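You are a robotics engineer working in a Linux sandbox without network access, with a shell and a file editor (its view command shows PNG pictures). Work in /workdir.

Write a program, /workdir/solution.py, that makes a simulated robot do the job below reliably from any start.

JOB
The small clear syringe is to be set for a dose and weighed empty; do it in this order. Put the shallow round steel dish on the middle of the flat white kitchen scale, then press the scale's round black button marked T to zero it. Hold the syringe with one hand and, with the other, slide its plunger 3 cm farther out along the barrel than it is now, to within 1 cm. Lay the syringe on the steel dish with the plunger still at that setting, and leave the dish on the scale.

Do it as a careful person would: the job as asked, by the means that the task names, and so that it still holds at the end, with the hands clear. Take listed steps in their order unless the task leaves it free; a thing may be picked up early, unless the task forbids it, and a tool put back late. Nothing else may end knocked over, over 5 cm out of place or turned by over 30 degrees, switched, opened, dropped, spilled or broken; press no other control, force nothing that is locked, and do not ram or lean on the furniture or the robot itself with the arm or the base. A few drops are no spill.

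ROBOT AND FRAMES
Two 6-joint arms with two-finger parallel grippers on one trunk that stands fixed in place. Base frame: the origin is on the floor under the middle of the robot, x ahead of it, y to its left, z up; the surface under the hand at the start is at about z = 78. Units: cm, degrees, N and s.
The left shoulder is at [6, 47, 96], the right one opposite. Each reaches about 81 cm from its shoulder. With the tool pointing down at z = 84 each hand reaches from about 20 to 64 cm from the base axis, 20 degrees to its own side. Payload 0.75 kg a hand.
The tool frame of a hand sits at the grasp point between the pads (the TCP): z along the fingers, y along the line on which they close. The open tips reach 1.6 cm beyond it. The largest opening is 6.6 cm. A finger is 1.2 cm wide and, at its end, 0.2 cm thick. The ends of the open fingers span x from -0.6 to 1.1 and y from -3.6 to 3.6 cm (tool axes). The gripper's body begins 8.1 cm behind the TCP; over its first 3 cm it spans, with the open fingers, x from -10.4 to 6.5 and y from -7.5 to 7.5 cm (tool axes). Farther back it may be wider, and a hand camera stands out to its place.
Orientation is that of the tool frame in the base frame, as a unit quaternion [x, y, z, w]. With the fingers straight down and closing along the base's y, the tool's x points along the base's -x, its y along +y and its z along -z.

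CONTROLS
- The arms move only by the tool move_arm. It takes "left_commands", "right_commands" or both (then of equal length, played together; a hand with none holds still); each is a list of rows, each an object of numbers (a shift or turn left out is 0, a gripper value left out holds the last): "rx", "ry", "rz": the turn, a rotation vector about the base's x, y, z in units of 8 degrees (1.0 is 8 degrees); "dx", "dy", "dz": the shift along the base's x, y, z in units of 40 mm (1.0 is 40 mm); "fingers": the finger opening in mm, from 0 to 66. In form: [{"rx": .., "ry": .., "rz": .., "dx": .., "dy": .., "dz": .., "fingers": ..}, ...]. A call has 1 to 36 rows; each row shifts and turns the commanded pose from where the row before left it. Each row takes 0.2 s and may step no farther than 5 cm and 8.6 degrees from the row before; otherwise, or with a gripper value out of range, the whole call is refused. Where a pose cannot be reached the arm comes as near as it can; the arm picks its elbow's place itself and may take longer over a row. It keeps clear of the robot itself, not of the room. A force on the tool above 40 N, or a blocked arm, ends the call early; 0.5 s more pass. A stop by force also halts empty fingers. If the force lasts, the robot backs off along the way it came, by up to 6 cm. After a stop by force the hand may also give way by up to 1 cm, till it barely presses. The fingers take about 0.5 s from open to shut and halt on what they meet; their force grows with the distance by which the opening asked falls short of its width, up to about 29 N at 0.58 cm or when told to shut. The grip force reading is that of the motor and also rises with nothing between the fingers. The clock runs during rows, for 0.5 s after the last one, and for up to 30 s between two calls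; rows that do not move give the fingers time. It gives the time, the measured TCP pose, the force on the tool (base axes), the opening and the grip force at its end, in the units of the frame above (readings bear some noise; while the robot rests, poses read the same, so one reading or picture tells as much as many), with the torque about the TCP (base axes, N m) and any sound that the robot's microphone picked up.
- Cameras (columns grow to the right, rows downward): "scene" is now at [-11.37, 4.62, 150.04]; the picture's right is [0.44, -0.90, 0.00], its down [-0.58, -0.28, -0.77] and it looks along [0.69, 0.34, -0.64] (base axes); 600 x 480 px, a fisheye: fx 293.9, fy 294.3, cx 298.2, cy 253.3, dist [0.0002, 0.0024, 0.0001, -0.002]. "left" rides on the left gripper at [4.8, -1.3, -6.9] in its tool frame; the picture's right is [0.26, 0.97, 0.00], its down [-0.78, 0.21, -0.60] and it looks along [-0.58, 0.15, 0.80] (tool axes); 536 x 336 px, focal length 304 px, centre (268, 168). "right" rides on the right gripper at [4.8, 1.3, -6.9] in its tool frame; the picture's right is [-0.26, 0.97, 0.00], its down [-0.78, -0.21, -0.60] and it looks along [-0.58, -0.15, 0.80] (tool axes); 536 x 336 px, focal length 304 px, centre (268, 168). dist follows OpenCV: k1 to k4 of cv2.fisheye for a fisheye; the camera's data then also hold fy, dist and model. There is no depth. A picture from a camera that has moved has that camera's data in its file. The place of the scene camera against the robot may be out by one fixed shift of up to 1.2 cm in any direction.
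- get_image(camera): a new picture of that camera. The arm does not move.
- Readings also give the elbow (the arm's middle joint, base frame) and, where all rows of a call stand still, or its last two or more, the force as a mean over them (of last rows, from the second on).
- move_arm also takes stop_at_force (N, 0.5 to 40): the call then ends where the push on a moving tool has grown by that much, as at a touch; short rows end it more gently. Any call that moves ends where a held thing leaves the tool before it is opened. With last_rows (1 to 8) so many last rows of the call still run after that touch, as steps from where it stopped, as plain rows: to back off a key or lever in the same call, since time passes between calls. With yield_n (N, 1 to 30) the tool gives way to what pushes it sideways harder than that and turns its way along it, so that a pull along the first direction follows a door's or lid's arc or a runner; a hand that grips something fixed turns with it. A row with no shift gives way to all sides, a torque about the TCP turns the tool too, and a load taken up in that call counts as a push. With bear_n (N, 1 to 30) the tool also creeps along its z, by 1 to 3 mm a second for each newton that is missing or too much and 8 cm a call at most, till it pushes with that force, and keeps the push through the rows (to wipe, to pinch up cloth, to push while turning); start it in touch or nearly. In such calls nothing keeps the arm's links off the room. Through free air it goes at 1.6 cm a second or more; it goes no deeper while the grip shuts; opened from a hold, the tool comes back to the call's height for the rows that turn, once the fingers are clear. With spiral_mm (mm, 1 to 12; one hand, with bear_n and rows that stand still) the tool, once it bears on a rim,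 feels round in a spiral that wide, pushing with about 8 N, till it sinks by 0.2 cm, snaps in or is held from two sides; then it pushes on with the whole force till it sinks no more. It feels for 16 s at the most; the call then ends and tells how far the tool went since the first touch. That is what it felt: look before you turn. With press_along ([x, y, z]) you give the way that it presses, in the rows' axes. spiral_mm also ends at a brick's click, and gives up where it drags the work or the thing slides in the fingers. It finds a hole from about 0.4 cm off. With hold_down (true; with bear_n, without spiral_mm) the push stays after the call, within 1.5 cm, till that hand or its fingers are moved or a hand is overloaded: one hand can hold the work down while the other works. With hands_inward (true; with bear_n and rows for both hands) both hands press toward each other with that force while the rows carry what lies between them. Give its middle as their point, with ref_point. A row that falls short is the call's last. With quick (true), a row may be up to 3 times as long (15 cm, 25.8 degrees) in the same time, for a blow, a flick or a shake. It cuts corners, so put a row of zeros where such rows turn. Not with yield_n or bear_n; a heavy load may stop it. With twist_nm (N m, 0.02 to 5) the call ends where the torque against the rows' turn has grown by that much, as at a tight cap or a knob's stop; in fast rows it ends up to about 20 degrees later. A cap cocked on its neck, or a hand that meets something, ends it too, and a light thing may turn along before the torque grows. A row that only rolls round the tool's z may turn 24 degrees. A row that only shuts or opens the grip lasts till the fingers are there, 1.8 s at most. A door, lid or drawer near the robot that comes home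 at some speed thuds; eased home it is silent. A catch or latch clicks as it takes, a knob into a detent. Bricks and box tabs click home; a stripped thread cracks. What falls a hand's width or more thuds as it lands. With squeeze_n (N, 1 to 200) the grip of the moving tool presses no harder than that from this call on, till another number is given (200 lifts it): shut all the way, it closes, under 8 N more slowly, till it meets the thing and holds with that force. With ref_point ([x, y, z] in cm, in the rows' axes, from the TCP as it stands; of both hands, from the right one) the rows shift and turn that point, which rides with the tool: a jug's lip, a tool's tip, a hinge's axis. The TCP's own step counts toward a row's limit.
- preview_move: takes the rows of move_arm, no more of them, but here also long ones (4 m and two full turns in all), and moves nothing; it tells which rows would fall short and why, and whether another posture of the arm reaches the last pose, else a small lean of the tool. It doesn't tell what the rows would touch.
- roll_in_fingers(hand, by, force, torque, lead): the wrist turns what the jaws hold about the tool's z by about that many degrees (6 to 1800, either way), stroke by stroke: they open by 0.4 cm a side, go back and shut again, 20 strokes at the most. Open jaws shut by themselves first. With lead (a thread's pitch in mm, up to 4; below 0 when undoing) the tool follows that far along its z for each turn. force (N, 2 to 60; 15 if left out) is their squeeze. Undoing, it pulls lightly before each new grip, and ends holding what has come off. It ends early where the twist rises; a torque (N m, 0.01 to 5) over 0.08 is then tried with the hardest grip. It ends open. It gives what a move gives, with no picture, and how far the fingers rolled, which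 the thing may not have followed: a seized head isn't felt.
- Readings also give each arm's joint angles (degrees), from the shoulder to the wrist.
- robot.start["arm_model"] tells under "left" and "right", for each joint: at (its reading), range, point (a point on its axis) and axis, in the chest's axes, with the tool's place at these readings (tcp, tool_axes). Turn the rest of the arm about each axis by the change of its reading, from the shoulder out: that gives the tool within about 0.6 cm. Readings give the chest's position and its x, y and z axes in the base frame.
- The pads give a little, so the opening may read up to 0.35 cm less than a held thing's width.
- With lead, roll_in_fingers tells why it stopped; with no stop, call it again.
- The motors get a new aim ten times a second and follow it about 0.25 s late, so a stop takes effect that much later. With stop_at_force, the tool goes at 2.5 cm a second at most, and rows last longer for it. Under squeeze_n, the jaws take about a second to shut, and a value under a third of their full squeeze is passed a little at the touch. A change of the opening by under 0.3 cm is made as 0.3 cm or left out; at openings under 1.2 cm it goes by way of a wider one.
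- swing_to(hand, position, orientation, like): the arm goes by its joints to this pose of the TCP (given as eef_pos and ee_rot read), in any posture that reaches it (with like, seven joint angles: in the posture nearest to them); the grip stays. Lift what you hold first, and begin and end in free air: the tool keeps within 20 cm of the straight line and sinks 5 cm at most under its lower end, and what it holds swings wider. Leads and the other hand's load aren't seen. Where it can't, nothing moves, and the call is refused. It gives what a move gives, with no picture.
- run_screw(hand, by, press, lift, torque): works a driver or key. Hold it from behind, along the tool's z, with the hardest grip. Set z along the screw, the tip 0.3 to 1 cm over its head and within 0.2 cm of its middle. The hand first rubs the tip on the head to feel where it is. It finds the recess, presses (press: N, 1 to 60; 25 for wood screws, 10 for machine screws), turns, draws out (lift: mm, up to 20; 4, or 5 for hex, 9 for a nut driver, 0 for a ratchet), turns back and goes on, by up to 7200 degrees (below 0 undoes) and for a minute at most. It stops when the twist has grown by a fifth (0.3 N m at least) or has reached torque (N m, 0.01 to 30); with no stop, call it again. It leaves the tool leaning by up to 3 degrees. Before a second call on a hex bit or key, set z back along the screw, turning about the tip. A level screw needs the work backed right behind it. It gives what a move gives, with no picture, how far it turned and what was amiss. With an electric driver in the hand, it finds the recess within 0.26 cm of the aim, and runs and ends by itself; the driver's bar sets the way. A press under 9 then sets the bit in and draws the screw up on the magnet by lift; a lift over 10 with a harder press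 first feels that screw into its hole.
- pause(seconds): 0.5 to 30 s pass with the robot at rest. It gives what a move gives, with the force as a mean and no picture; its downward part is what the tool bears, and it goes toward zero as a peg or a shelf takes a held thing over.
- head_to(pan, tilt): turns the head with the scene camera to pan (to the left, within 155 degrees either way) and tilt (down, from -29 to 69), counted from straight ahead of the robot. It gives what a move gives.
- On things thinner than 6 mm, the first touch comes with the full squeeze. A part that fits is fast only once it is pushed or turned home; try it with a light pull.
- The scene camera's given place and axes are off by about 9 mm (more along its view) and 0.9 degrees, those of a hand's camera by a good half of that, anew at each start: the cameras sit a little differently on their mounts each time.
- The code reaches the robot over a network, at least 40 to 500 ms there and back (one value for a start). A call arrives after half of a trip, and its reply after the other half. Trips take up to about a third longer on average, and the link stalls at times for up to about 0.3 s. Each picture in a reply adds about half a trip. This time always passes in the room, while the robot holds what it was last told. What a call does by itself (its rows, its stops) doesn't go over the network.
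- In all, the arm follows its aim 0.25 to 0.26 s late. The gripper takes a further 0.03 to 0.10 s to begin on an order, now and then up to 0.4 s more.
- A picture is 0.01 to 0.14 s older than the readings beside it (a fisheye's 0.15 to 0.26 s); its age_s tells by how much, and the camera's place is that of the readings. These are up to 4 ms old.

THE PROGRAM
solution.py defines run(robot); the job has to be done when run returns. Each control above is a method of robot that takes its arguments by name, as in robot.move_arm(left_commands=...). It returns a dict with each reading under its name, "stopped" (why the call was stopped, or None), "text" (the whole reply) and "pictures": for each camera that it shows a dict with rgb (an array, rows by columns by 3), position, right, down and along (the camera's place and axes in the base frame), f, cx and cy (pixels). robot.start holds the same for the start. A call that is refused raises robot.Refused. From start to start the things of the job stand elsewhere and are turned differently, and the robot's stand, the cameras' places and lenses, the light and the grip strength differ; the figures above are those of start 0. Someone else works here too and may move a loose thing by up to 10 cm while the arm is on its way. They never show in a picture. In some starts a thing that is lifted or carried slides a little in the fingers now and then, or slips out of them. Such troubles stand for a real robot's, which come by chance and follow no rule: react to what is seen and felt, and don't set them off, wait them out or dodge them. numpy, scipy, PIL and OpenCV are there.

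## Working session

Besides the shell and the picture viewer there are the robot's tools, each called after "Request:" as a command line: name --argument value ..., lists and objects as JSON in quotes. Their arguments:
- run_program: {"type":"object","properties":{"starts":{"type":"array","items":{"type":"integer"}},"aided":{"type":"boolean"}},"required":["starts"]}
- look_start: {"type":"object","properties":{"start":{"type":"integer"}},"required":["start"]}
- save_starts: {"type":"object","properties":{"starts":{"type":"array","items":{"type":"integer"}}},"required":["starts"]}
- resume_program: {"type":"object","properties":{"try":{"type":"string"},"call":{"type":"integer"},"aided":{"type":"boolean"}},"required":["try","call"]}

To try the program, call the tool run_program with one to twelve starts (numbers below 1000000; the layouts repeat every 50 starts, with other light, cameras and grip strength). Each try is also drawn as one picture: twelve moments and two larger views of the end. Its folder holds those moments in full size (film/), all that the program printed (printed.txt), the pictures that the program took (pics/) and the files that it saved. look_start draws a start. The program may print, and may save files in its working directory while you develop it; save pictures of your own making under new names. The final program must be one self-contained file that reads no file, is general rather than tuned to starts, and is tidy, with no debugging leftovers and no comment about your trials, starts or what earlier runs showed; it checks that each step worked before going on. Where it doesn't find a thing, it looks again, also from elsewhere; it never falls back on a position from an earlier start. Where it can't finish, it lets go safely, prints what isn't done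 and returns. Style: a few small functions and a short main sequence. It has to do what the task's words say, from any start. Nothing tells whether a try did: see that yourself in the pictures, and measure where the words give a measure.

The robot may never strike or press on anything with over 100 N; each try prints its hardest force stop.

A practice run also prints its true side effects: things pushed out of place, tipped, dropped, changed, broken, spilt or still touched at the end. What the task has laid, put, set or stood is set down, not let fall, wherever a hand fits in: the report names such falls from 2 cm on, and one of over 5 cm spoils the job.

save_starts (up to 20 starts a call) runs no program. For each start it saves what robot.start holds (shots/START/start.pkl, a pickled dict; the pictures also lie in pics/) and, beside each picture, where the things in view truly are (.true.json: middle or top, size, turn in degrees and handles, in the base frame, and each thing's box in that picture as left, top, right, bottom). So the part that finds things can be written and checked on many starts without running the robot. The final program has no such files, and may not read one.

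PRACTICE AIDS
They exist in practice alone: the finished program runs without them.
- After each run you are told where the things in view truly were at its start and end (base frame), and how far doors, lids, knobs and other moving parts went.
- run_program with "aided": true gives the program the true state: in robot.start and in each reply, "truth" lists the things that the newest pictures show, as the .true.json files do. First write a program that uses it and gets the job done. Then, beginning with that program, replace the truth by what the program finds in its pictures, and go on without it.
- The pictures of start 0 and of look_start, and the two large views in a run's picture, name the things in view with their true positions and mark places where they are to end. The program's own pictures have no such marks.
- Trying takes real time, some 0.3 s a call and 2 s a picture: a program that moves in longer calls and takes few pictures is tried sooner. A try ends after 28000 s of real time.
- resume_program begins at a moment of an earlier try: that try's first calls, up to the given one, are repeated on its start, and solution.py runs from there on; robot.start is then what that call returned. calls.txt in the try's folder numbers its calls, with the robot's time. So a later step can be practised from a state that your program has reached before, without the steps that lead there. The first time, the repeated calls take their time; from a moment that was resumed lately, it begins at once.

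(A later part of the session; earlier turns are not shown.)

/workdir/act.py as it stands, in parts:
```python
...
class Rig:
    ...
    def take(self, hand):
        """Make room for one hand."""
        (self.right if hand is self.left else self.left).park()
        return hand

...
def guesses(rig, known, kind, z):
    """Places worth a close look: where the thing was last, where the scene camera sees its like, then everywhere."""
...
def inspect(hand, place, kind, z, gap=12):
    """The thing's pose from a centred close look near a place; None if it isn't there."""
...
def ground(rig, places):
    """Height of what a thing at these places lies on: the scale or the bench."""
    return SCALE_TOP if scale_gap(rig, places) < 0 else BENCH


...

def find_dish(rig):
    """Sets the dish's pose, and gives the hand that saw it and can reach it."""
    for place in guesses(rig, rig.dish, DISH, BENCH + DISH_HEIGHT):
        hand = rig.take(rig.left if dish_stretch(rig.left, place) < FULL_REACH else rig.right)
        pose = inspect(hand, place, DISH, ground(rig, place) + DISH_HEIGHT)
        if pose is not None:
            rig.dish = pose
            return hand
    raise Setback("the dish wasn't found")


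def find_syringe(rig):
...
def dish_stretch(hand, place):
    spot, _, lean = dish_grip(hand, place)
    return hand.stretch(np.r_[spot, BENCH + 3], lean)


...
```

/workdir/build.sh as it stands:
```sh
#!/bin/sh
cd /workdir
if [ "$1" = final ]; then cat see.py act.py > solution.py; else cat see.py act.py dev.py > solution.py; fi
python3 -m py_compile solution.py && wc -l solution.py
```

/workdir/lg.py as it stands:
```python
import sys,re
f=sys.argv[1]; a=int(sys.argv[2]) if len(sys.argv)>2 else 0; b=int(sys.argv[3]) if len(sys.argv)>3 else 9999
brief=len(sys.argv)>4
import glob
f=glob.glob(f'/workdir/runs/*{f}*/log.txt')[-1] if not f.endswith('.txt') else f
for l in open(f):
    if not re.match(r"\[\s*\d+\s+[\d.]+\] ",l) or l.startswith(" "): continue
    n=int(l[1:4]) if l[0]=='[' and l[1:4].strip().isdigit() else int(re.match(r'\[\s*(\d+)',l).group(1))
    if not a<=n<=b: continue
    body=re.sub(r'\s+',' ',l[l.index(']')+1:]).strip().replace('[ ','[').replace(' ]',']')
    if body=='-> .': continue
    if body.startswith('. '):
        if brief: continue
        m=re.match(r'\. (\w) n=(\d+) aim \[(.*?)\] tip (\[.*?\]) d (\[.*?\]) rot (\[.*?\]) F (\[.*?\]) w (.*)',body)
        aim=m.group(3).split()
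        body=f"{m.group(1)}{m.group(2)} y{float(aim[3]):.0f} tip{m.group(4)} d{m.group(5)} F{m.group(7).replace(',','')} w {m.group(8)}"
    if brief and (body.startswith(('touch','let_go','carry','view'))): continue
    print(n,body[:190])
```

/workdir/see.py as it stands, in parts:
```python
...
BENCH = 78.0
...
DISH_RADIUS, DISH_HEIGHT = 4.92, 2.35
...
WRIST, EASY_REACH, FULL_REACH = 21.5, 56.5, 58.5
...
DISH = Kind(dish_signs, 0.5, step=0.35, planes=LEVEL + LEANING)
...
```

```bash
cd /workdir; python3 lg.py 025_start160 112 147 | grep -vE "truth|locate|matches" | cut -c1-130; ls runs/025_start160/film | head -20; grep -h "syringe plunger slides" -r runs/0*/ --include=*.txt -l | head -3; ls runs/025_start160
```

```text
112 -> [31. -5.]
112 grip_syringe . right (1.50, 0) -68.25 [0. 0.]
113 r10 y-68 tip[51.49 -20.49 88.17] d[-0.38 -0.43 0.17] F[-19.8 -11.2 -2.2] w 6.59 0.0
114 r2 y-68 tip[52.15 -20.1 83.14] d[0.28 -0.04 0.64] F[4.9 2.8 5.6] w 6.59 0.1
115 r3 y-68 tip[52.09 -20.13 82.92] d[0.23 -0.07 0.42] F[6.7 3.6 5.1] w 3.8 0.1
115 confirm right [52.42 -21.45 -248.25] syringe_signs 78.85
116 -> [52.18 -21.37 -247.54]
116 grip right [52.18 -21.37 -247.54] [51.6 -19.98] 78.00 (0.35, 2.10)
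116 touch right [51.6 -19.98 78.01]
117 r2 y-68 tip[51.52 -19.93 81.75] d[0.14 -0.02 0.45] F[6.2 2.3 5.6] w 3.8 0.1
118 r2 y-68 tip[51.59 -19.92 80.58] d[0.13 0.05 0.48] F[5.7 3.1 6.4] w 3.8 0.1
119 r2 y-68 tip[51.36 -20.02 79.41] d[-0.11 0.01 0.51] F[4.2 3.0 4.9] w 3.8 0.1
120 r1 y-68 tip[51.24 -20.11 78.94] d[-0.48 -0.12 0.15] F[-13.3 -7.7 3.4] w 3.8 0.1
121 r1 y-68 tip[51.63 -20. 78.82] d[-0.46 -0.14 0.03] F[-20.8 -11.7 1.4] w 3.8 0.0
122 r2 y-68 tip[51.72 -19.99 78.76] d[-0.36 -0.14 0.22] F[-5.8 -3.1 4.7] w 3.8 0.1
123 r2 y-68 tip[51.79 -19.92 78.57] d[-0.25 -0.07 0.28] F[-4.3 -2.9 4.9] w 3.8 0.0
124 r2 y-68 tip[51.89 -19.86 78.51] d[-0.06 0.01 0.46] F[5.8 2.8 6.1] w 3.8 0.1
125 r2 y-68 tip[51.79 -19.91 78.22] d[-0.05 0.01 0.42] F[5.4 3.6 7.0] w 3.8 0.0
126 r2 y-68 tip[51.81 -19.91 78.08] d[-0.03 0.01 0.53] F[5.7 3.1 10.6] w 3.8 0.2
127 r2 y-68 tip[51.82 -19.91 78.07] d[-0.02 0.01 0.77] F[1.1 -0.4 10.8] w 3.82 0.8
128 r2 y-68 tip[51.82 -19.92 78.07] d[-0.02 0.01 0.11] F[10.1 5.8 5.2] w 3.8 0.3
128 -> 78.07
129 r3 y-68 tip[51.69 -19.96 78.08] d[-0.15 -0.04 0.11] F[6.6 3.3 5.3] w 1.55 18.8
129 -> 0.02
129 -> 0.02
129 carry right [31. -6.5] 90.00 [0. 0.] 81.32
130 r4 y-68 tip[50.8 -20.53 78.86] d[-1.05 -0.6 -2.35] F[-2.2 -0.3 -9.0] w 1.55 18.0
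131 r3 y-68 tip[50.98 -20.39 81.23] d[-0.87 -0.47 -2.44] F[-3.2 -1.3 -10.0] w 1.55 18.8
132 r23 y90 tip[30.87 -6.77 82.28] d[-0.13 -0.27 -1.39] F[9.5 15.9 -6.9] w 1.55 18.5
132 touch right [31. -6.5 78.02]
133 r2 y90 tip[30.97 -6.63 82.13] d[-0.16 -0.4 -0.34] F[6.9 11.4 0.5] w 1.55 18.2
134 r2 y90 tip[31.19 -6.26 81.77] d[0.04 -0.16 0.49] F[1.9 1.5 6.5] w 1.55 18.2
135 r2 y90 tip[31.09 -6.27 80.91] d[0.13 0.07 0.84] F[4.1 4.1 8.4] w 1.55 18.7
136 r2 y90 tip[31.01 -6.4 79.68] d[0.13 0.17 0.81] F[4.0 5.2 8.2] w 1.55 18.3
137 r1 y90 tip[30.98 -6.48 79.35] d[0.11 0.2 0.84] F[4.2 6.3 8.3] w 1.55 18.7
138 r2 y90 tip[30.96 -6.51 79.07] d[0.09 0.16 0.81] F[2.9 6.4 8.6] w 1.55 18.4
139 r2 y90 tip[30.97 -6.5 78.94] d[0.1 0.18 0.93] F[4.2 6.0 8.3] w 1.55 17.6
140 r2 y90 tip[30.9 -6.6 78.6] d[0.03 0.07 0.84] F[3.0 6.0 8.8] w 1.55 18.1
141 r2 y90 tip[30.89 -6.62 78.47] d[0.02 0.06 0.96] F[3.6 5.5 9.0] w 1.55 18.4
142 r2 y90 tip[30.86 -6.63 78.39] d[-0.01 0.04 1.13] F[-4.5 -6.7 13.9] w 1.55 18.7
143 r3 y90 tip[30.79 -6.78 78.4] d[-0.08 -0.11 0.1] F[-5.3 -9.1 1.8] w 1.55 18.7
143 -> 78.39
143 let_go right
144 r3 y90 tip[30.72 -6.81 78.41] d[-0.14 -0.14 0.11] F[-3.6 -5.2 2.0] w 3.76 0.0
145 r6 y90 tip[30.33 -7.44 84.33] d[-0.54 -0.77 -1.96] F[-1.2 -2.8 -8.9] w 3.76 0.0
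146 r3 y90 tip[30.3 -7.32 84.5] d[-0.56 -0.65 -1.8] F[1.4 3.5 -7.8] w 6.55 0.1
146 find_syringe .
146 view right [30.9 -9. 78.85] gap=12
147 r1 y90 tip[30.41 -7.23 87.08] d[-0.46 -0.56 -1.92] F[-1.3 -2.0 -8.2] w 6.55 0.0
00_0s.png
01_23s.png
02_31s.png
03_57s.png
04_79s.png
05_104s.png
06_124s.png
07_149s.png
08_190s.png
09_236s.png
10_277s.png
11_340s.png
calls.txt
film
film.png
log.txt
pics
pics.pkl
printed.txt
solution.py
```

```bash
cd /workdir; python3 - <<'E'
a=open('act.py').read()
a=a.replace('''def find_dish(rig):
    """Sets the dish's pose, and gives the hand that saw it and can reach it."""
    for place in guesses(rig, rig.dish, DISH, BENCH + DISH_HEIGHT):
        hand = rig.take(rig.left if dish_stretch(rig.left, place) < FULL_REACH else rig.right)
        pose = inspect(hand, place, DISH, ground(rig, place) + DISH_HEIGHT)
        if pose is not None:
            rig.dish = pose
            return hand
''','''def find_dish(rig):
    """Sets the dish's pose, and gives a hand that can reach it."""
    def hand_for(place):
        return rig.take(rig.left if dish_stretch(rig.left, place) < FULL_REACH else rig.right)

    for place in guesses(rig, rig.dish, DISH, BENCH + DISH_HEIGHT):
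        pose = inspect(hand_for(place), place, DISH, ground(rig, place) + DISH_HEIGHT)
        if pose is not None:
            rig.dish = pose
            return hand_for(pose)
''')
open('act.py','w').write(a)
E
./build.sh
```

```text
1041 solution.py
```

Request:
run_program --starts '[168,169,170,172,173,174,175,176,177,178]' --aided true

```text
start 168: the program ran to its end; ended at 342 s after 266 calls; force stops 0; side effects: none; picture: runs/026_start168/film.png
truly, at the start (base frame, cm): screw dish middle [33.8, -5.3, 79.2], turned -90.0 degrees; kitchen scale pan top [50.0, 10.2, 79.8], turned 180.0 degrees; kitchen scale tare button middle [44.5, 20.6, 79.9], slid to -0.0 (shut 0.0, open 0.2); syringe middle [50.1, -15.9, 78.8], turned -106.0 degrees; syringe plunger middle [49.2, -19.2, 78.9], slid to 1.0 (shut 0.0, open 5.4); kitchen scale middle [50.0, 12.0, 78.9], turned 180.0 degrees; espresso cup middle [68.0, 5.0, 80.8], turned -160.0 degrees; casing screw middle [65.7, 28.7, 78.2], turned -20.0 degrees; casing screw middle [68.6, 26.9, 78.2], turned -125.0 degrees
truly, at the end (base frame, cm): screw dish middle [49.4, 9.9, 81.0], turned -69.0 degrees; kitchen scale pan top [50.0, 10.2, 79.8], turned 180.0 degrees; kitchen scale tare button middle [44.5, 20.6, 79.9], slid to -0.0 (shut 0.0, open 0.2); syringe middle [49.5, 11.7, 82.9], turned -87.0 degrees; syringe plunger middle [49.8, 5.3, 82.7], slid to 3.94 (shut 0.0, open 5.4); kitchen scale middle [50.0, 12.0, 78.9], turned 180.0 degrees; cup size dial middle [61.8, -52.5, 105.6], turned to 0.0 degrees (shut 0.0, open 120.0); drip grid middle [51.0, -59.9, 81.3], turned 180.0 degrees; striped mug middle [63.6, -40.9, 82.5], turned -149.0 degrees; casing screw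 middle [65.7, 28.7, 78.2], turned -20.0 degrees; pliers middle [65.2, 39.2, 78.8], turned 158.0 degrees
truly, parts that move: kitchen scale tare button slides from 0 (shut) to 2 (open) mm: -0 at the start, -0 to 2 on the way, -0 at the end; syringe plunger slides from 0 (shut) to 54 (open) mm: 10 at the start, 10 to 39.4 on the way, 39.4 at the end; torch switch slides from 0 (shut) to 6 (open) mm: -0 at the start, -0 to -0 on the way, -0 at the end; coffee spout slides from 0 (shut) to 12 (open) mm: 0 at the start, 0 to 0 on the way, 0 at the end; cup size dial turns from 0 (shut) to 120 (open) degrees: 0 at the start, 0 to 0 on the way, 0 at the end; drip tray slides from 0 (shut) to 230 (open) mm: 115 at the start, 115 to 115 on the way, 115 at the end
Done.
calls 266 pics 47 time 341.6

start 169: the program ran to its end; ended at 369 s after 292 calls; force stops 0; side effects: none; picture: runs/026_start169/film.png
truly, at the start (base frame, cm): screw dish middle [28.7, -3.8, 79.2], turned -177.0 degrees; kitchen scale pan top [45.0, 15.2, 79.8], turned 180.0 degrees; kitchen scale tare button middle [39.5, 25.6, 79.9], slid to -0.0 (shut 0.0, open 0.2); syringe middle [48.4, -8.4, 78.8], turned 177.0 degrees; syringe plunger middle [45.0, -8.2, 78.9], slid to 1.0 (shut 0.0, open 5.4); kitchen scale middle [45.0, 17.0, 78.9], turned 180.0 degrees; striped mug middle [58.6, -35.9, 82.5], turned -149.0 degrees; blue screwdriver middle [68.7, -20.6, 78.7], turned -172.0 degrees; torch switch middle [66.3, -6.5, 81.6], slid to -0.0 (shut 0.0, open 0.6); flat brush middle [65.8, -27.7, 78.4], turned -170.0 degrees; pocket torch middle [67.2, -6.1, 79.7], turned 20.0 degrees; drip grid middle [46.0, -54.9, 81.3], turned 180.0 degrees; grey screwdriver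 middle [79.9, -18.0, 79.1], turned -178.0 degrees; espresso cup middle [63.0, 10.0, 80.8], turned -160.0 degrees
truly, at the end (base frame, cm): screw dish middle [44.7, 14.9, 81.0], turned -153.0 degrees; kitchen scale pan top [45.0, 15.2, 79.8], turned 180.0 degrees; kitchen scale tare button middle [39.5, 25.6, 79.9], slid to -0.0 (shut 0.0, open 0.2); syringe middle [44.6, 16.4, 82.9], turned -89.0 degrees; syringe plunger middle [44.7, 10.1, 82.6], slid to 3.91 (shut 0.0, open 5.4); cup size dial middle [56.8, -47.5, 105.6], turned to 0.0 degrees (shut 0.0, open 120.0); kitchen scale middle [45.0, 17.0, 78.9], turned 180.0 degrees; drip grid middle [46.0, -54.9, 81.3], turned 180.0 degrees; coffee spout middle [54.2, -55.6, 92.6], slid to 0.0 (shut 0.0, open 1.2); striped mug middle [58.6, -35.9, 82.5], turned -149.0 degrees; casing screw middle [60.7, 33.7, 78.2], turned -20.0 degrees; drip tray middle [55.2, -56.3, 80.5], slid to 11.5 (shut 0.0, open 23.0); pliers middle [60.2, 44.2, 78.8], turned 158.0 degrees; casing screw middle [63.6, 31.9, 78.2], turned -125.0 degrees; grounds box middle [59.0, -57.4, 83.3], turned 180.0 degrees; casing screw middle [67.1, 34.2, 78.2], turned -80.0 degrees
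truly, parts that move: kitchen scale tare button slides from 0 (shut) to 2 (open) mm: -0 at the start, -0 to 2 on the way, -0 at the end; syringe plunger slides from 0 (shut) to 54 (open) mm: 10 at the start, 10 to 39.1 on the way, 39.1 at the end; torch switch slides from 0 (shut) to 6 (open) mm: -0 at the start, -0 to -0 on the way, -0 at the end; drip tray slides from 0 (shut) to 230 (open) mm: 115 at the start, 115 to 115 on the way, 115 at the end; aroma dial turns from 0 (shut) to 120 (open) degrees: 0 at the start, 0 to 0 on the way, 0 at the end; cup size dial turns from 0 (shut) to 120 (open) degrees: 0 at the start, 0 to 0 on the way, 0 at the end; coffee spout slides from 0 (shut) to 12 (open) mm: 0 at the start, 0 to 0 on the way, 0 at the end
Done.
calls 292 pics 45 time 369.3

start 170: the program ran to its end; ended at 437 s after 279 calls; force stops 0; side effects: none; picture: runs/026_start170/film.png
truly, at the start (base frame, cm): screw dish middle [30.1, -15.5, 79.2], turned -22.0 degrees; kitchen scale pan top [45.0, 5.2, 79.8], turned 180.0 degrees; kitchen scale tare button middle [39.5, 15.6, 79.9], slid to -0.0 (shut 0.0, open 0.2); syringe middle [39.6, -26.8, 78.8], turned -10.0 degrees; syringe plunger middle [43.0, -27.3, 78.9], slid to 1.0 (shut 0.0, open 5.4); kitchen scale middle [45.0, 7.0, 78.9], turned 180.0 degrees; espresso cup middle [63.0, 0.0, 80.8], turned -160.0 degrees; torch switch middle [66.3, -16.5, 81.6], slid to -0.0 (shut 0.0, open 0.6); casing screw middle [60.7, 23.7, 78.2], turned -20.0 degrees; striped mug middle [58.6, -45.9, 82.5], turned -149.0 degrees; pocket torch middle [67.2, -16.1, 79.7], turned 20.0 degrees; blue screwdriver middle [68.7, -30.6, 78.7], turned -172.0 degrees; casing screw middle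 [63.6, 21.9, 78.2], turned -125.0 degrees; espresso cup middle [71.0, 5.0, 80.8], turned -90.0 degrees; flat brush middle [65.8, -37.7, 78.4], turned -170.0 degrees; casing screw middle [67.1, 24.2, 78.2], turned -80.0 degrees
truly, at the end (base frame, cm): screw dish middle [44.4, 6.5, 81.0], turned -11.0 degrees; kitchen scale pan top [45.0, 5.2, 79.8], turned 180.0 degrees; kitchen scale tare button middle [39.5, 15.6, 79.9], slid to -0.0 (shut 0.0, open 0.2); syringe middle [44.1, 8.4, 82.9], turned -86.0 degrees; syringe plunger middle [44.5, 1.8, 82.6], slid to 4.19 (shut 0.0, open 5.4); striped mug middle [58.6, -45.9, 82.5], turned -149.0 degrees; hex key middle [55.5, 51.5, 78.2], turned -65.0 degrees; kitchen scale middle [45.0, 7.0, 78.9], turned 180.0 degrees; pliers middle [60.2, 34.2, 78.8], turned 158.0 degrees; drip grid middle [45.9, -64.9, 81.3], turned 180.0 degrees; casing screw middle [60.7, 23.7, 78.2], turned -20.0 degrees; flat screwdriver middle [63.0, 44.5, 79.5], turned -163.0 degrees; blue screwdriver middle [68.7, -30.6, 78.7], turned -172.0 degrees; casing screw middle [63.6, 21.9, 78.2], turned -125.0 degrees; flat brush middle [65.8, -37.7, 78.4], turned -170.0 degrees
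truly, parts that move: kitchen scale tare button slides from 0 (shut) to 2 (open) mm: -0 at the start, -0 to 2 on the way, -0 at the end; syringe plunger slides from 0 (shut) to 54 (open) mm: 10 at the start, 10 to 41.9 on the way, 41.9 at the end; torch switch slides from 0 (shut) to 6 (open) mm: -0 at the start, -0 to -0 on the way, -0 at the end; coffee spout slides from 0 (shut) to 12 (open) mm: 0 at the start, 0 to 0 on the way, 0 at the end; drip tray slides from 0 (shut) to 230 (open) mm: 115 at the start, 115 to 115 on the way, 115 at the end
Setback: a thing is no longer where it was seen
Done.
calls 279 pics 46 time 436.5

start 172: the program ran to its end; ended at 319 s after 254 calls; force stops 0; side effects: none; picture: runs/026_start172/film.png
truly, at the start (base frame, cm): screw dish middle [36.0, -7.0, 79.2], turned 180.0 degrees; kitchen scale pan top [45.0, 10.2, 79.8], turned 180.0 degrees; kitchen scale tare button middle [39.5, 20.6, 79.9], slid to -0.0 (shut 0.0, open 0.2); syringe middle [48.1, -22.2, 78.8], turned 123.0 degrees; syringe plunger middle [46.3, -19.4, 78.9], slid to 1.0 (shut 0.0, open 5.4); kitchen scale middle [45.0, 12.0, 78.9], turned 180.0 degrees; striped mug middle [58.6, -40.9, 82.5], turned -149.0 degrees; torch switch middle [66.3, -11.5, 81.6], slid to -0.0 (shut 0.0, open 0.6); blue screwdriver middle [68.7, -25.6, 78.7], turned -172.0 degrees; pocket torch middle [67.2, -11.1, 79.7], turned 20.0 degrees; flat brush middle [65.8, -32.7, 78.4], turned -170.0 degrees; espresso cup middle [63.0, 5.0, 80.8], turned -160.0 degrees
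truly, at the end (base frame, cm): screw dish middle [45.0, 10.6, 81.0], turned -158.0 degrees; kitchen scale pan top [45.0, 10.2, 79.8], turned 180.0 degrees; kitchen scale tare button middle [39.5, 20.6, 79.9], slid to -0.0 (shut 0.0, open 0.2); syringe middle [44.8, 12.4, 82.9], turned -88.0 degrees; syringe plunger middle [45.0, 5.8, 82.6], slid to 4.2 (shut 0.0, open 5.4); cup size dial middle [56.8, -52.5, 105.6], turned to 0.0 degrees (shut 0.0, open 120.0); kitchen scale middle [45.0, 12.0, 78.9], turned 180.0 degrees; drip grid middle [46.0, -59.9, 81.3], turned 180.0 degrees; striped mug middle [58.6, -40.9, 82.5], turned -149.0 degrees; casing screw middle [60.7, 28.7, 78.2], turned -20.0 degrees; pliers middle [60.2, 39.2, 78.8], turned 158.0 degrees; casing screw middle [63.6, 26.9, 78.2], turned -125.0 degrees; drip tray middle [55.2, -61.3, 80.5], slid to 11.5 (shut 0.0, open 23.0); aroma dial middle [56.7, -68.5, 105.3], turned to 0.0 degrees (shut 0.0, open 120.0); flat brush middle [65.8, -32.7, 78.4], turned -170.0 degrees; blue screwdriver middle [68.7, -25.6, 78.7], turned -172.0 degrees
truly, parts that move: kitchen scale tare button slides from 0 (shut) to 2 (open) mm: -0 at the start, -0 to 2 on the way, -0 at the end; syringe plunger slides from 0 (shut) to 54 (open) mm: 10 at the start, 9.4 to 42 on the way, 42 at the end; torch switch slides from 0 (shut) to 6 (open) mm: -0 at the start, -0 to -0 on the way, -0 at the end; drip tray slides from 0 (shut) to 230 (open) mm: 115 at the start, 115 to 115 on the way, 115 at the end; aroma dial turns from 0 (shut) to 120 (open) degrees: 0 at the start, 0 to 0 on the way, 0 at the end; cup size dial turns from 0 (shut) to 120 (open) degrees: 0 at the start, 0 to 0 on the way, 0 at the end
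Done.
calls 254 pics 41 time 319.0

start 173: the program ran to its end; ended at 372 s after 266 calls; force stops 0; side effects: none; picture: runs/026_start173/film.png
truly, at the start (base frame, cm): screw dish middle [24.4, -13.5, 79.2], turned 21.0 degrees; kitchen scale pan top [40.0, 10.2, 79.8], turned 180.0 degrees; kitchen scale tare button middle [34.5, 20.6, 79.9], slid to -0.0 (shut 0.0, open 0.2); syringe middle [41.6, -22.0, 78.8], turned 163.0 degrees; syringe plunger middle [38.4, -21.0, 78.9], slid to 1.0 (shut 0.0, open 5.4); cup size dial middle [51.8, -52.5, 105.6], turned to 0.0 degrees (shut 0.0, open 120.0); striped mug middle [53.6, -40.9, 82.5], turned -149.0 degrees; kitchen scale middle [40.0, 12.0, 78.9], turned 180.0 degrees; flat brush middle [60.8, -32.7, 78.4], turned -170.0 degrees; blue screwdriver middle [63.7, -25.6, 78.7], turned -172.0 degrees; drip grid middle [41.0, -59.9, 81.3], turned 180.0 degrees; drip tray middle [50.2, -61.2, 80.5], slid to 11.5 (shut 0.0, open 23.0); grounds box middle [54.0, -62.4, 83.3], turned 180.0 degrees; grey screwdriver middle [74.9, -23.0, 79.1], turned -178.0 degrees; pocket torch middle [62.2, -11.1, 79.7], turned 20.0 degrees; old outlet valve middle [74.6, -38.4, 79.8], turned 180.0 degrees
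truly, at the end (base frame, cm): screw dish middle [39.6, 10.4, 81.0], turned 43.0 degrees; kitchen scale pan top [40.0, 10.2, 79.8], turned 180.0 degrees; kitchen scale tare button middle [34.5, 20.6, 79.9], slid to -0.0 (shut 0.0, open 0.2); syringe middle [39.6, 12.1, 82.9], turned -87.0 degrees; syringe plunger middle [40.0, 5.9, 82.7], slid to 3.84 (shut 0.0, open 5.4); striped mug middle [53.6, -40.9, 82.5], turned -149.0 degrees; kitchen scale middle [40.0, 12.0, 78.9], turned 180.0 degrees; drip grid middle [41.0, -59.9, 81.3], turned 180.0 degrees; casing screw middle [55.7, 28.7, 78.2], turned -20.0 degrees; pliers middle [55.2, 39.2, 78.8], turned 158.0 degrees; hex key middle [50.5, 56.5, 78.2], turned -65.0 degrees; casing screw middle [58.6, 26.9, 78.2], turned -125.0 degrees; drip tray middle [50.2, -61.2, 80.5], slid to 11.5 (shut 0.0, open 23.0); flat brush middle [60.8, -32.7, 78.4], turned -170.0 degrees; blue screwdriver middle [63.7, -25.6, 78.7], turned -172.0 degrees; flat screwdriver middle [58.0, 49.5, 79.5], turned -163.0 degrees
truly, parts that move: kitchen scale tare button slides from 0 (shut) to 2 (open) mm: -0 at the start, -0 to 2 on the way, -0 at the end; syringe plunger slides from 0 (shut) to 54 (open) mm: 10 at the start, 9.8 to 38.4 on the way, 38.4 at the end; cup size dial turns from 0 (shut) to 120 (open) degrees: 0 at the start, 0 to 0 on the way, 0 at the end; drip tray slides from 0 (shut) to 230 (open) mm: 115 at the start, 115 to 115 on the way, 115 at the end; torch switch slides from 0 (shut) to 6 (open) mm: -0 at the start, -0 to -0 on the way, -0 at the end
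Done.
calls 266 pics 44 time 372.3

start 174: the program ran to its end; ended at 354 s after 263 calls; force stops 0; side effects: none; picture: runs/026_start174/film.png
truly, at the start (base frame, cm): screw dish middle [25.7, -2.6, 79.2], turned 176.0 degrees; kitchen scale pan top [40.0, 15.2, 79.8], turned 180.0 degrees; kitchen scale tare button middle [34.5, 25.6, 79.9], slid to -0.0 (shut 0.0, open 0.2); syringe middle [44.6, -15.2, 78.8], turned 164.0 degrees; syringe plunger middle [41.3, -14.3, 78.9], slid to 1.0 (shut 0.0, open 5.4); kitchen scale middle [40.0, 17.0, 78.9], turned 180.0 degrees; espresso cup middle [58.0, 10.0, 80.8], turned -160.0 degrees; torch switch middle [61.3, -6.5, 81.6], slid to -0.0 (shut 0.0, open 0.6); espresso cup middle [66.0, 15.0, 80.8], turned -90.0 degrees; pocket torch middle [62.2, -6.1, 79.7], turned 20.0 degrees; casing screw middle [58.6, 31.9, 78.2], turned -125.0 degrees; casing screw middle [62.1, 34.2, 78.2], turned -80.0 degrees; lid middle [75.0, 5.0, 93.3], turned -100.0 degrees; worn piston seal middle [68.0, 26.0, 78.2], turned 180.0 degrees; casing screw middle [64.3, 32.7, 78.2], turned -160.0 degrees; descaler bottle middle [75.0, 5.0, 85.9], turned -100.0 degrees
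truly, at the end (base frame, cm): screw dish middle [40.3, 13.9, 81.0], turned -156.0 degrees; kitchen scale pan top [40.0, 15.2, 79.8], turned 180.0 degrees; kitchen scale tare button middle [34.5, 25.6, 79.9], slid to -0.0 (shut 0.0, open 0.2); syringe middle [40.1, 15.8, 82.9], turned -83.0 degrees; syringe plunger middle [40.9, 9.2, 82.6], slid to 4.21 (shut 0.0, open 5.4); cup size dial middle [51.8, -47.5, 105.6], turned to 0.0 degrees (shut 0.0, open 120.0); kitchen scale middle [40.0, 17.0, 78.9], turned 180.0 degrees; drip grid middle [41.0, -54.9, 81.3], turned 180.0 degrees; striped mug middle [53.6, -35.9, 82.5], turned -149.0 degrees; casing screw middle [55.7, 33.7, 78.2], turned -20.0 degrees; drip tray middle [50.2, -56.2, 80.5], slid to 11.5 (shut 0.0, open 23.0); pliers middle [55.2, 44.2, 78.8], turned 158.0 degrees; casing screw middle [58.6, 31.9, 78.2], turned -125.0 degrees; grounds box middle [54.0, -57.4, 83.3], turned 180.0 degrees; casing screw middle [62.1, 34.2, 78.2], turned -80.0 degrees; flat brush middle [60.8, -27.7, 78.4], turned -170.0 degrees
truly, parts that move: kitchen scale tare button slides from 0 (shut) to 2 (open) mm: -0 at the start, -0 to 2 on the way, -0 at the end; syringe plunger slides from 0 (shut) to 54 (open) mm: 10 at the start, 9.9 to 42.1 on the way, 42.1 at the end; torch switch slides from 0 (shut) to 6 (open) mm: -0 at the start, -0 to -0 on the way, -0 at the end; coffee spout slides from 0 (shut) to 12 (open) mm: 0 at the start, 0 to 0 on the way, 0 at the end; drip tray slides from 0 (shut) to 230 (open) mm: 115 at the start, 115 to 115 on the way, 115 at the end; aroma dial turns from 0 (shut) to 120 (open) degrees: 0 at the start, 0 to 0 on the way, 0 at the end; rail bracket slides from 0 (shut) to 8 (open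) mm: 0 at the start, 0 to 0 on the way, 0 at the end; cup size dial turns from 0 (shut) to 120 (open) degrees: 0 at the start, 0 to 0 on the way, 0 at the end
Done.
calls 263 pics 42 time 354.1

start 175: the program ran to its end; ended at 358 s after 272 calls; force stops 0; side effects: none; picture: runs/026_start175/film.png
truly, at the start (base frame, cm): screw dish middle [29.8, -12.3, 79.2], turned -70.0 degrees; kitchen scale pan top [45.0, 5.2, 79.8], turned 180.0 degrees; kitchen scale tare button middle [39.5, 15.6, 79.9], slid to -0.0 (shut 0.0, open 0.2); syringe middle [39.4, -23.5, 78.8], turned -161.0 degrees; syringe plunger middle [36.1, -24.6, 78.9], slid to 1.0 (shut 0.0, open 5.4); kitchen scale middle [45.0, 7.0, 78.9], turned 180.0 degrees; cup size dial middle [56.8, -57.4, 105.6], turned to 0.0 degrees (shut 0.0, open 120.0); striped mug middle [58.6, -45.9, 82.5], turned -149.0 degrees; coffee spout middle [54.2, -65.6, 92.6], slid to 0.0 (shut 0.0, open 1.2); espresso cup middle [63.0, 0.0, 80.8], turned -160.0 degrees; drip grid middle [46.0, -64.9, 81.3], turned -180.0 degrees; blue screwdriver middle [68.8, -30.6, 78.7], turned -172.0 degrees
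truly, at the end (base frame, cm): screw dish middle [44.8, 5.6, 81.0], turned -57.0 degrees; kitchen scale pan top [45.0, 5.2, 79.8], turned 180.0 degrees; syringe middle [44.6, 7.4, 82.9], turned -88.0 degrees; syringe plunger middle [44.8, 0.8, 82.6], slid to 4.18 (shut 0.0, open 5.4); striped mug middle [58.6, -45.9, 82.5], turned -149.0 degrees; kitchen scale middle [45.0, 7.0, 78.9], turned 180.0 degrees; drip grid middle [46.0, -64.9, 81.3], turned -180.0 degrees; pliers middle [60.2, 34.2, 78.8], turned 158.0 degrees; flat screwdriver middle [63.0, 44.5, 79.5], turned -163.0 degrees; blue screwdriver middle [68.8, -30.6, 78.7], turned -172.0 degrees; flat brush middle [65.9, -37.6, 78.4], turned -170.0 degrees
truly, parts that move: kitchen scale tare button slides from 0 (shut) to 2 (open) mm: -0 at the start, -0 to 2 on the way, -0 at the end; syringe plunger slides from 0 (shut) to 54 (open) mm: 10 at the start, 10 to 41.8 on the way, 41.8 at the end; cup size dial turns from 0 (shut) to 120 (open) degrees: 0 at the start, 0 to 0 on the way, 0 at the end; coffee spout slides from 0 (shut) to 12 (open) mm: 0 at the start, 0 to 0 on the way, 0 at the end; torch switch slides from 0 (shut) to 6 (open) mm: -0 at the start, -0 to -0 on the way, -0 at the end
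Setback: a thing is no longer where it was seen
Done.
calls 272 pics 47 time 358.1

start 176: the program ran to its end; ended at 357 s after 261 calls; force stops 0; side effects: none; picture: runs/026_start176/film.png
truly, at the start (base frame, cm): screw dish middle [24.4, -7.5, 79.2], turned 14.0 degrees; kitchen scale pan top [40.0, 10.2, 79.8], turned 180.0 degrees; kitchen scale tare button middle [34.5, 20.6, 79.9], slid to -0.0 (shut 0.0, open 0.2); syringe middle [37.9, -12.7, 78.8], turned 62.0 degrees; syringe plunger middle [39.5, -9.7, 78.9], slid to 1.0 (shut 0.0, open 5.4); kitchen scale middle [40.0, 12.0, 78.9], turned 180.0 degrees; espresso cup middle [58.0, 5.0, 80.8], turned -160.0 degrees; torch switch middle [61.3, -11.5, 81.6], slid to -0.0 (shut 0.0, open 0.6); pocket torch middle [62.2, -11.1, 79.7], turned 20.0 degrees; casing screw middle [55.7, 28.7, 78.2], turned -20.0 degrees; casing screw middle [58.6, 26.9, 78.2], turned -125.0 degrees; espresso cup middle [66.0, 10.0, 80.8], turned -90.0 degrees; blue screwdriver middle [63.7, -25.6, 78.7], turned -172.0 degrees; casing screw middle [62.1, 29.2, 78.2], turned -80.0 degrees; striped mug middle [53.6, -40.9, 82.5], turned -149.0 degrees; pliers middle [55.2, 39.2, 78.8], turned 158.0 degrees
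truly, at the end (base frame, cm): screw dish middle [39.8, 10.9, 81.0], turned 42.0 degrees; kitchen scale pan top [40.0, 10.2, 79.8], turned 180.0 degrees; kitchen scale tare button middle [34.5, 20.6, 79.9], slid to -0.0 (shut 0.0, open 0.2); syringe middle [39.7, 12.8, 82.9], turned -87.0 degrees; syringe plunger middle [40.0, 6.2, 82.6], slid to 4.27 (shut 0.0, open 5.4); striped mug middle [53.6, -40.9, 82.5], turned -149.0 degrees; kitchen scale middle [40.0, 12.0, 78.9], turned 180.0 degrees; coffee spout middle [49.2, -60.6, 92.6], slid to 0.0 (shut 0.0, open 1.2); drip grid middle [41.0, -59.9, 81.3], turned 180.0 degrees; pliers middle [55.2, 39.2, 78.8], turned 158.0 degrees; hex key middle [50.5, 56.5, 78.2], turned -65.0 degrees; flat brush middle [60.8, -32.7, 78.4], turned -170.0 degrees; drip tray middle [50.2, -61.2, 80.5], slid to 11.5 (shut 0.0, open 23.0); blue screwdriver middle [63.7, -25.6, 78.7], turned -172.0 degrees; grounds box middle [54.0, -62.4, 83.3], turned 180.0 degrees; casing screw middle [64.3, 27.7, 78.2], turned -160.0 degrees
truly, parts that move: kitchen scale tare button slides from 0 (shut) to 2 (open) mm: -0 at the start, -0 to 2 on the way, -0 at the end; syringe plunger slides from 0 (shut) to 54 (open) mm: 10 at the start, 9 to 42.7 on the way, 42.7 at the end; torch switch slides from 0 (shut) to 6 (open) mm: -0 at the start, -0 to -0 on the way, -0 at the end; coffee spout slides from 0 (shut) to 12 (open) mm: 0 at the start, 0 to 0 on the way, 0 at the end; drip tray slides from 0 (shut) to 230 (open) mm: 115 at the start, 115 to 115 on the way, 115 at the end
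Done.
calls 261 pics 42 time 356.5

start 177: the program ran to its end; ended at 385 s after 259 calls; force stops 0; side effects: none; picture: runs/026_start177/film.png
truly, at the start (base frame, cm): screw dish middle [33.2, -3.4, 79.2], turned -14.0 degrees; kitchen scale pan top [45.0, 15.2, 79.8], turned 180.0 degrees; kitchen scale tare button middle [39.5, 25.6, 79.9], slid to -0.0 (shut 0.0, open 0.2); syringe middle [39.7, -16.1, 78.8], turned 9.0 degrees; syringe plunger middle [43.1, -15.6, 78.9], slid to 1.0 (shut 0.0, open 5.4); kitchen scale middle [45.0, 17.0, 78.9], turned 180.0 degrees; espresso cup middle [63.0, 10.0, 80.8], turned -160.0 degrees; torch switch middle [66.3, -6.5, 81.6], slid to -0.0 (shut 0.0, open 0.6); pocket torch middle [67.2, -6.1, 79.7], turned 20.0 degrees; striped mug middle [58.6, -35.9, 82.5], turned -149.0 degrees; blue screwdriver middle [68.7, -20.6, 78.7], turned -172.0 degrees; casing screw middle [60.7, 33.7, 78.2], turned -20.0 degrees; flat brush middle [65.8, -27.7, 78.4], turned -170.0 degrees
truly, at the end (base frame, cm): screw dish middle [44.6, 16.1, 81.0], turned 13.0 degrees; kitchen scale pan top [45.0, 15.2, 79.8], turned 180.0 degrees; kitchen scale tare button middle [39.5, 25.6, 79.9], slid to -0.0 (shut 0.0, open 0.2); syringe middle [44.2, 17.9, 82.9], turned -81.0 degrees; syringe plunger middle [45.1, 11.7, 82.7], slid to 3.91 (shut 0.0, open 5.4); cup size dial middle [56.8, -47.5, 105.6], turned to 0.0 degrees (shut 0.0, open 120.0); kitchen scale middle [45.0, 17.0, 78.9], turned 180.0 degrees; drip grid middle [46.0, -54.9, 81.3], turned 180.0 degrees; coffee spout middle [54.2, -55.6, 92.6], slid to 0.0 (shut 0.0, open 1.2); striped mug middle [58.6, -35.9, 82.5], turned -149.0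 degrees; casing screw middle [60.7, 33.7, 78.2], turned -20.0 degrees; drip tray middle [55.2, -56.3, 80.5], slid to 11.5 (shut 0.0, open 23.0); pliers middle [60.2, 44.2, 78.8], turned 158.0 degrees; grounds box middle [59.0, -57.4, 83.3], turned 180.0 degrees; casing screw middle [63.6, 31.9, 78.2], turned -125.0 degrees; hex key middle [55.5, 61.5, 78.2], turned -65.0 degrees
truly, parts that move: kitchen scale tare button slides from 0 (shut) to 2 (open) mm: -0 at the start, -0 to 2 on the way, -0 at the end; syringe plunger slides from 0 (shut) to 54 (open) mm: 10 at the start, 9.9 to 39.1 on the way, 39.1 at the end; torch switch slides from 0 (shut) to 6 (open) mm: -0 at the start, -0 to -0 on the way, -0 at the end; coffee spout slides from 0 (shut) to 12 (open) mm: 0 at the start, 0 to 0 on the way, 0 at the end; drip tray slides from 0 (shut) to 230 (open) mm: 115 at the start, 115 to 115 on the way, 115 at the end; aroma dial turns from 0 (shut) to 120 (open) degrees: 0 at the start, 0 to 0 on the way, 0 at the end; cup size dial turns from 0 (shut) to 120 (open) degrees: 0 at the start, 0 to 0 on the way, 0 at the end
Done.
calls 259 pics 42 time 384.6

start 178: the program ran to its end; ended at 493 s after 296 calls; force stops 0; side effects: none; picture: runs/026_start178/film.png
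truly, at the start (base frame, cm): screw dish middle [40.8, -7.6, 79.2], turned -7.0 degrees; kitchen scale pan top [45.0, 10.2, 79.8], turned 180.0 degrees; kitchen scale tare button middle [39.5, 20.6, 79.9], slid to -0.0 (shut 0.0, open 0.2); syringe middle [50.7, -8.7, 78.8], turned -83.0 degrees; syringe plunger middle [51.1, -12.0, 78.9], slid to 1.0 (shut 0.0, open 5.4); kitchen scale middle [45.0, 12.0, 78.9], turned 180.0 degrees; espresso cup middle [63.0, 5.0, 80.8], turned -160.0 degrees; casing screw middle [60.7, 28.7, 78.2], turned -20.0 degrees; casing screw middle [63.6, 26.9, 78.2], turned -125.0 degrees; espresso cup middle [71.0, 10.0, 80.8], turned -90.0 degrees; torch switch middle [66.3, -11.5, 81.6], slid to -0.0 (shut 0.0, open 0.6); casing screw middle [67.1, 29.2, 78.2], turned -80.0 degrees; pocket torch middle [67.2, -11.1, 79.7], turned 20.0 degrees
truly, at the end (base frame, cm): screw dish middle [44.5, 10.8, 81.0], turned 12.0 degrees; kitchen scale pan top [45.0, 10.2, 79.8], turned 180.0 degrees; kitchen scale tare button middle [39.5, 20.6, 79.9], slid to -0.0 (shut 0.0, open 0.2); syringe middle [44.6, 12.3, 82.9], turned -87.0 degrees; syringe plunger middle [44.9, 6.1, 82.6], slid to 3.79 (shut 0.0, open 5.4); cup size dial middle [56.8, -52.5, 105.6], turned to 0.0 degrees (shut 0.0, open 120.0); kitchen scale middle [45.0, 12.0, 78.9], turned 180.0 degrees; drip grid middle [46.0, -59.9, 81.3], turned 180.0 degrees; striped mug middle [58.6, -40.9, 82.5], turned -149.0 degrees; casing screw middle [60.7, 28.7, 78.2], turned -20.0 degrees; pliers middle [60.2, 39.2, 78.8], turned 158.0 degrees; hex key middle [55.5, 56.5, 78.2], turned -65.0 degrees; casing screw middle [63.6, 26.9, 78.2], turned -125.0 degrees; drip tray middle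 [55.2, -61.3, 80.5], slid to 11.5 (shut 0.0, open 23.0); aroma dial middle [56.7, -68.5, 105.3], turned to 0.0 degrees (shut 0.0, open 120.0); flat brush middle [65.8, -32.7, 78.4], turned -170.0 degrees
truly, parts that move: kitchen scale tare button slides from 0 (shut) to 2 (open) mm: -0 at the start, -0 to 2 on the way, -0 at the end; syringe plunger slides from 0 (shut) to 54 (open) mm: 10 at the start, 10 to 37.9 on the way, 37.9 at the end; torch switch slides from 0 (shut) to 6 (open) mm: -0 at the start, -0 to -0 on the way, -0 at the end; drip tray slides from 0 (shut) to 230 (open) mm: 115 at the start, 115 to 115 on the way, 115 at the end; aroma dial turns from 0 (shut) to 120 (open) degrees: 0 at the start, 0 to 0 on the way, 0 at the end; cup size dial turns from 0 (shut) to 120 (open) degrees: 0 at the start, 0 to 0 on the way, 0 at the end
Done.
calls 296 pics 44 time 492.7
```

```bash
cd /workdir; cat > t45.py <<'E'
import glob,re,sys,numpy as np
for d in sorted(glob.glob('runs/0*')):
    if not re.search(sys.argv[1],d): continue
    L=open(d+'/log.txt').read().split('\n')
    ms=[];cur=None; fits={}; ztr=[]; cnt={}
    for k,l in enumerate(L):
        b=l[l.find(']')+1:].strip()
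        w=b.split(' ')[0] if b else ''
        cnt[w]=cnt.get(w,0)+1
        if w=='measure': cur=[]; ms.append(cur)
        if w=='locate':
            m=re.match(r'locate (\w+) z=([\d.]+) r=(\d+) (NONE)? *\[\(\[.*?\], ([\d.]+), ([\d.]+)',b)
            if m:
                if m.group(3)=='4' and cur is not None and m.group(4): cur.append('x')
                if m.group(3) in '12' : fits.setdefault(m.group(1)[:3]+m.group(3),[]).append(float(m.group(5)))
        if w=='plunger_setting': cur.append('n' if 'nan' in L[k+1] else 'o')
    print(d[5:],' '.join(''.join(m) for m in ms).ljust(24),{k:min(v) for k,v in sorted(fits.items())},'dish',cnt.get('move_dish'),'mv',cnt.get('move_syringe'),'sl',cnt.get('slide_plunger'),'lay',cnt.get('lay_syringe'),'fs',cnt.get('find_syringe'))
E
python3 t45.py '02[56]_' | sed "s/'//g"
```

```text
025_start151 oo oo oo oo              {but2: 0.95, dis1: 0.84, dis2: 0.81, sca1: 0.95, syr1: 0.81, syr2: 0.92} dish 1 mv 2 sl 1 lay 1 fs 3
025_start153 oo oo oo oo              {but2: 0.96, dis1: 0.79, dis2: 0.85, sca1: 0.93, syr1: 0.86, syr2: 0.91} dish 1 mv 1 sl 1 lay 1 fs 2
025_start157 noo oo oo oo             {but2: 0.94, dis1: 0.79, dis2: 0.87, sca1: 0.92, syr1: 0.76, syr2: 0.87} dish 1 mv 1 sl 1 lay 1 fs 2
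025_start158 oo oo oo oo              {but2: 0.96, dis1: 0.78, dis2: 0.73, sca1: 0.96, syr1: 0.84, syr2: 0.9} dish 1 mv 1 sl 1 lay 1 fs 2
025_start159 oo oo oo oo              {but2: 0.94, dis1: 0.84, dis2: 0.58, sca1: 0.93, syr1: 0.82, syr2: 0.92} dish 2 mv 1 sl 1 lay 1 fs 2
025_start160 oo oo oo oo              {but2: 0.95, dis1: 0.67, dis2: 0.78, sca1: 0.95, syr1: 0.85, syr2: 0.89} dish 1 mv 1 sl 1 lay 1 fs 2
025_start161 oo oo oo oo              {but2: 0.92, dis1: 0.79, dis2: 0.77, sca1: 0.95, syr1: 0.81, syr2: 0.9} dish 1 mv 1 sl 1 lay 1 fs 2
025_start163 oo oo oo oo              {but2: 0.96, dis1: 0.65, dis2: 0.65, sca1: 0.92, syr1: 0.78, syr2: 0.88} dish 1 mv 1 sl 1 lay 1 fs 2
025_start164 oo oo oo oo              {but2: 0.95, dis1: 0.67, dis2: 0.36, sca1: 0.94, syr1: 0.76, syr2: 0.89} dish 3 mv 1 sl 1 lay 1 fs 2
025_start167 oo oo oo nnoo            {but2: 0.94, dis1: 0.68, dis2: 0.59, sca1: 0.88, syr1: 0.78, syr2: 0.84} dish 2 mv 1 sl 1 lay 1 fs 2
026_start168 ono oo oo oo             {but2: 0.96, dis1: 0.62, dis2: 0.61, sca1: 0.96, syr1: 0.75, syr2: 0.83} dish 1 mv 1 sl 1 lay 1 fs 2
026_start169 oo oo oo oo              {but2: 0.95, dis1: 0.71, dis2: 0.79, sca1: 0.95, syr1: 0.81, syr2: 0.9} dish 1 mv 2 sl 1 lay 1 fs 3
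026_start170 oo oo oo oo              {but2: 0.93, dis1: 0.69, dis2: 0.62, sca1: 0.95, syr1: 0.79, syr2: 0.94} dish 2 mv 1 sl 1 lay 1 fs 2
026_start172 oo oo oo oo              {but2: 0.91, dis1: 0.85, dis2: 0.85, sca1: 0.95, syr1: 0.82, syr2: 0.92} dish 1 mv 1 sl 1 lay 1 fs 2
026_start173 oo oo oo onno            {but2: 0.95, dis1: 0.67, dis2: 0.77, sca1: 0.97, syr1: 0.84, syr2: 0.9} dish 1 mv 1 sl 1 lay 1 fs 2
026_start174 oo oo oo oo              {but2: 0.96, dis1: 0.7, dis2: 0.78, sca1: 0.97, syr1: 0.83, syr2: 0.91} dish 1 mv 1 sl 1 lay 1 fs 2
026_start175 oo oo oo ooo             {but2: 0.97, dis1: 0.65, dis2: 0.26, sca1: 0.95, syr1: 0.83, syr2: 0.86} dish 2 mv 1 sl 1 lay 1 fs 2
026_start176 oo oo oo ono             {but2: 0.93, dis1: 0.72, dis2: 0.77, sca1: 0.94, syr1: 0.75, syr2: 0.86} dish 1 mv 1 sl 1 lay 1 fs 2
026_start177 oo oo oo oo              {but2: 0.9, dis1: 0.88, dis2: 0.86, sca1: 0.87, syr1: 0.79, syr2: 0.77} dish 1 mv 1 sl 1 lay 1 fs 2
026_start178 oo oo oo oo              {but2: 0.92, dis1: 0.79, dis2: 0.79, sca1: 0.95, syr1: 0.74, syr2: 0.91} dish 1 mv 2 sl 1 lay 1 fs 3
```

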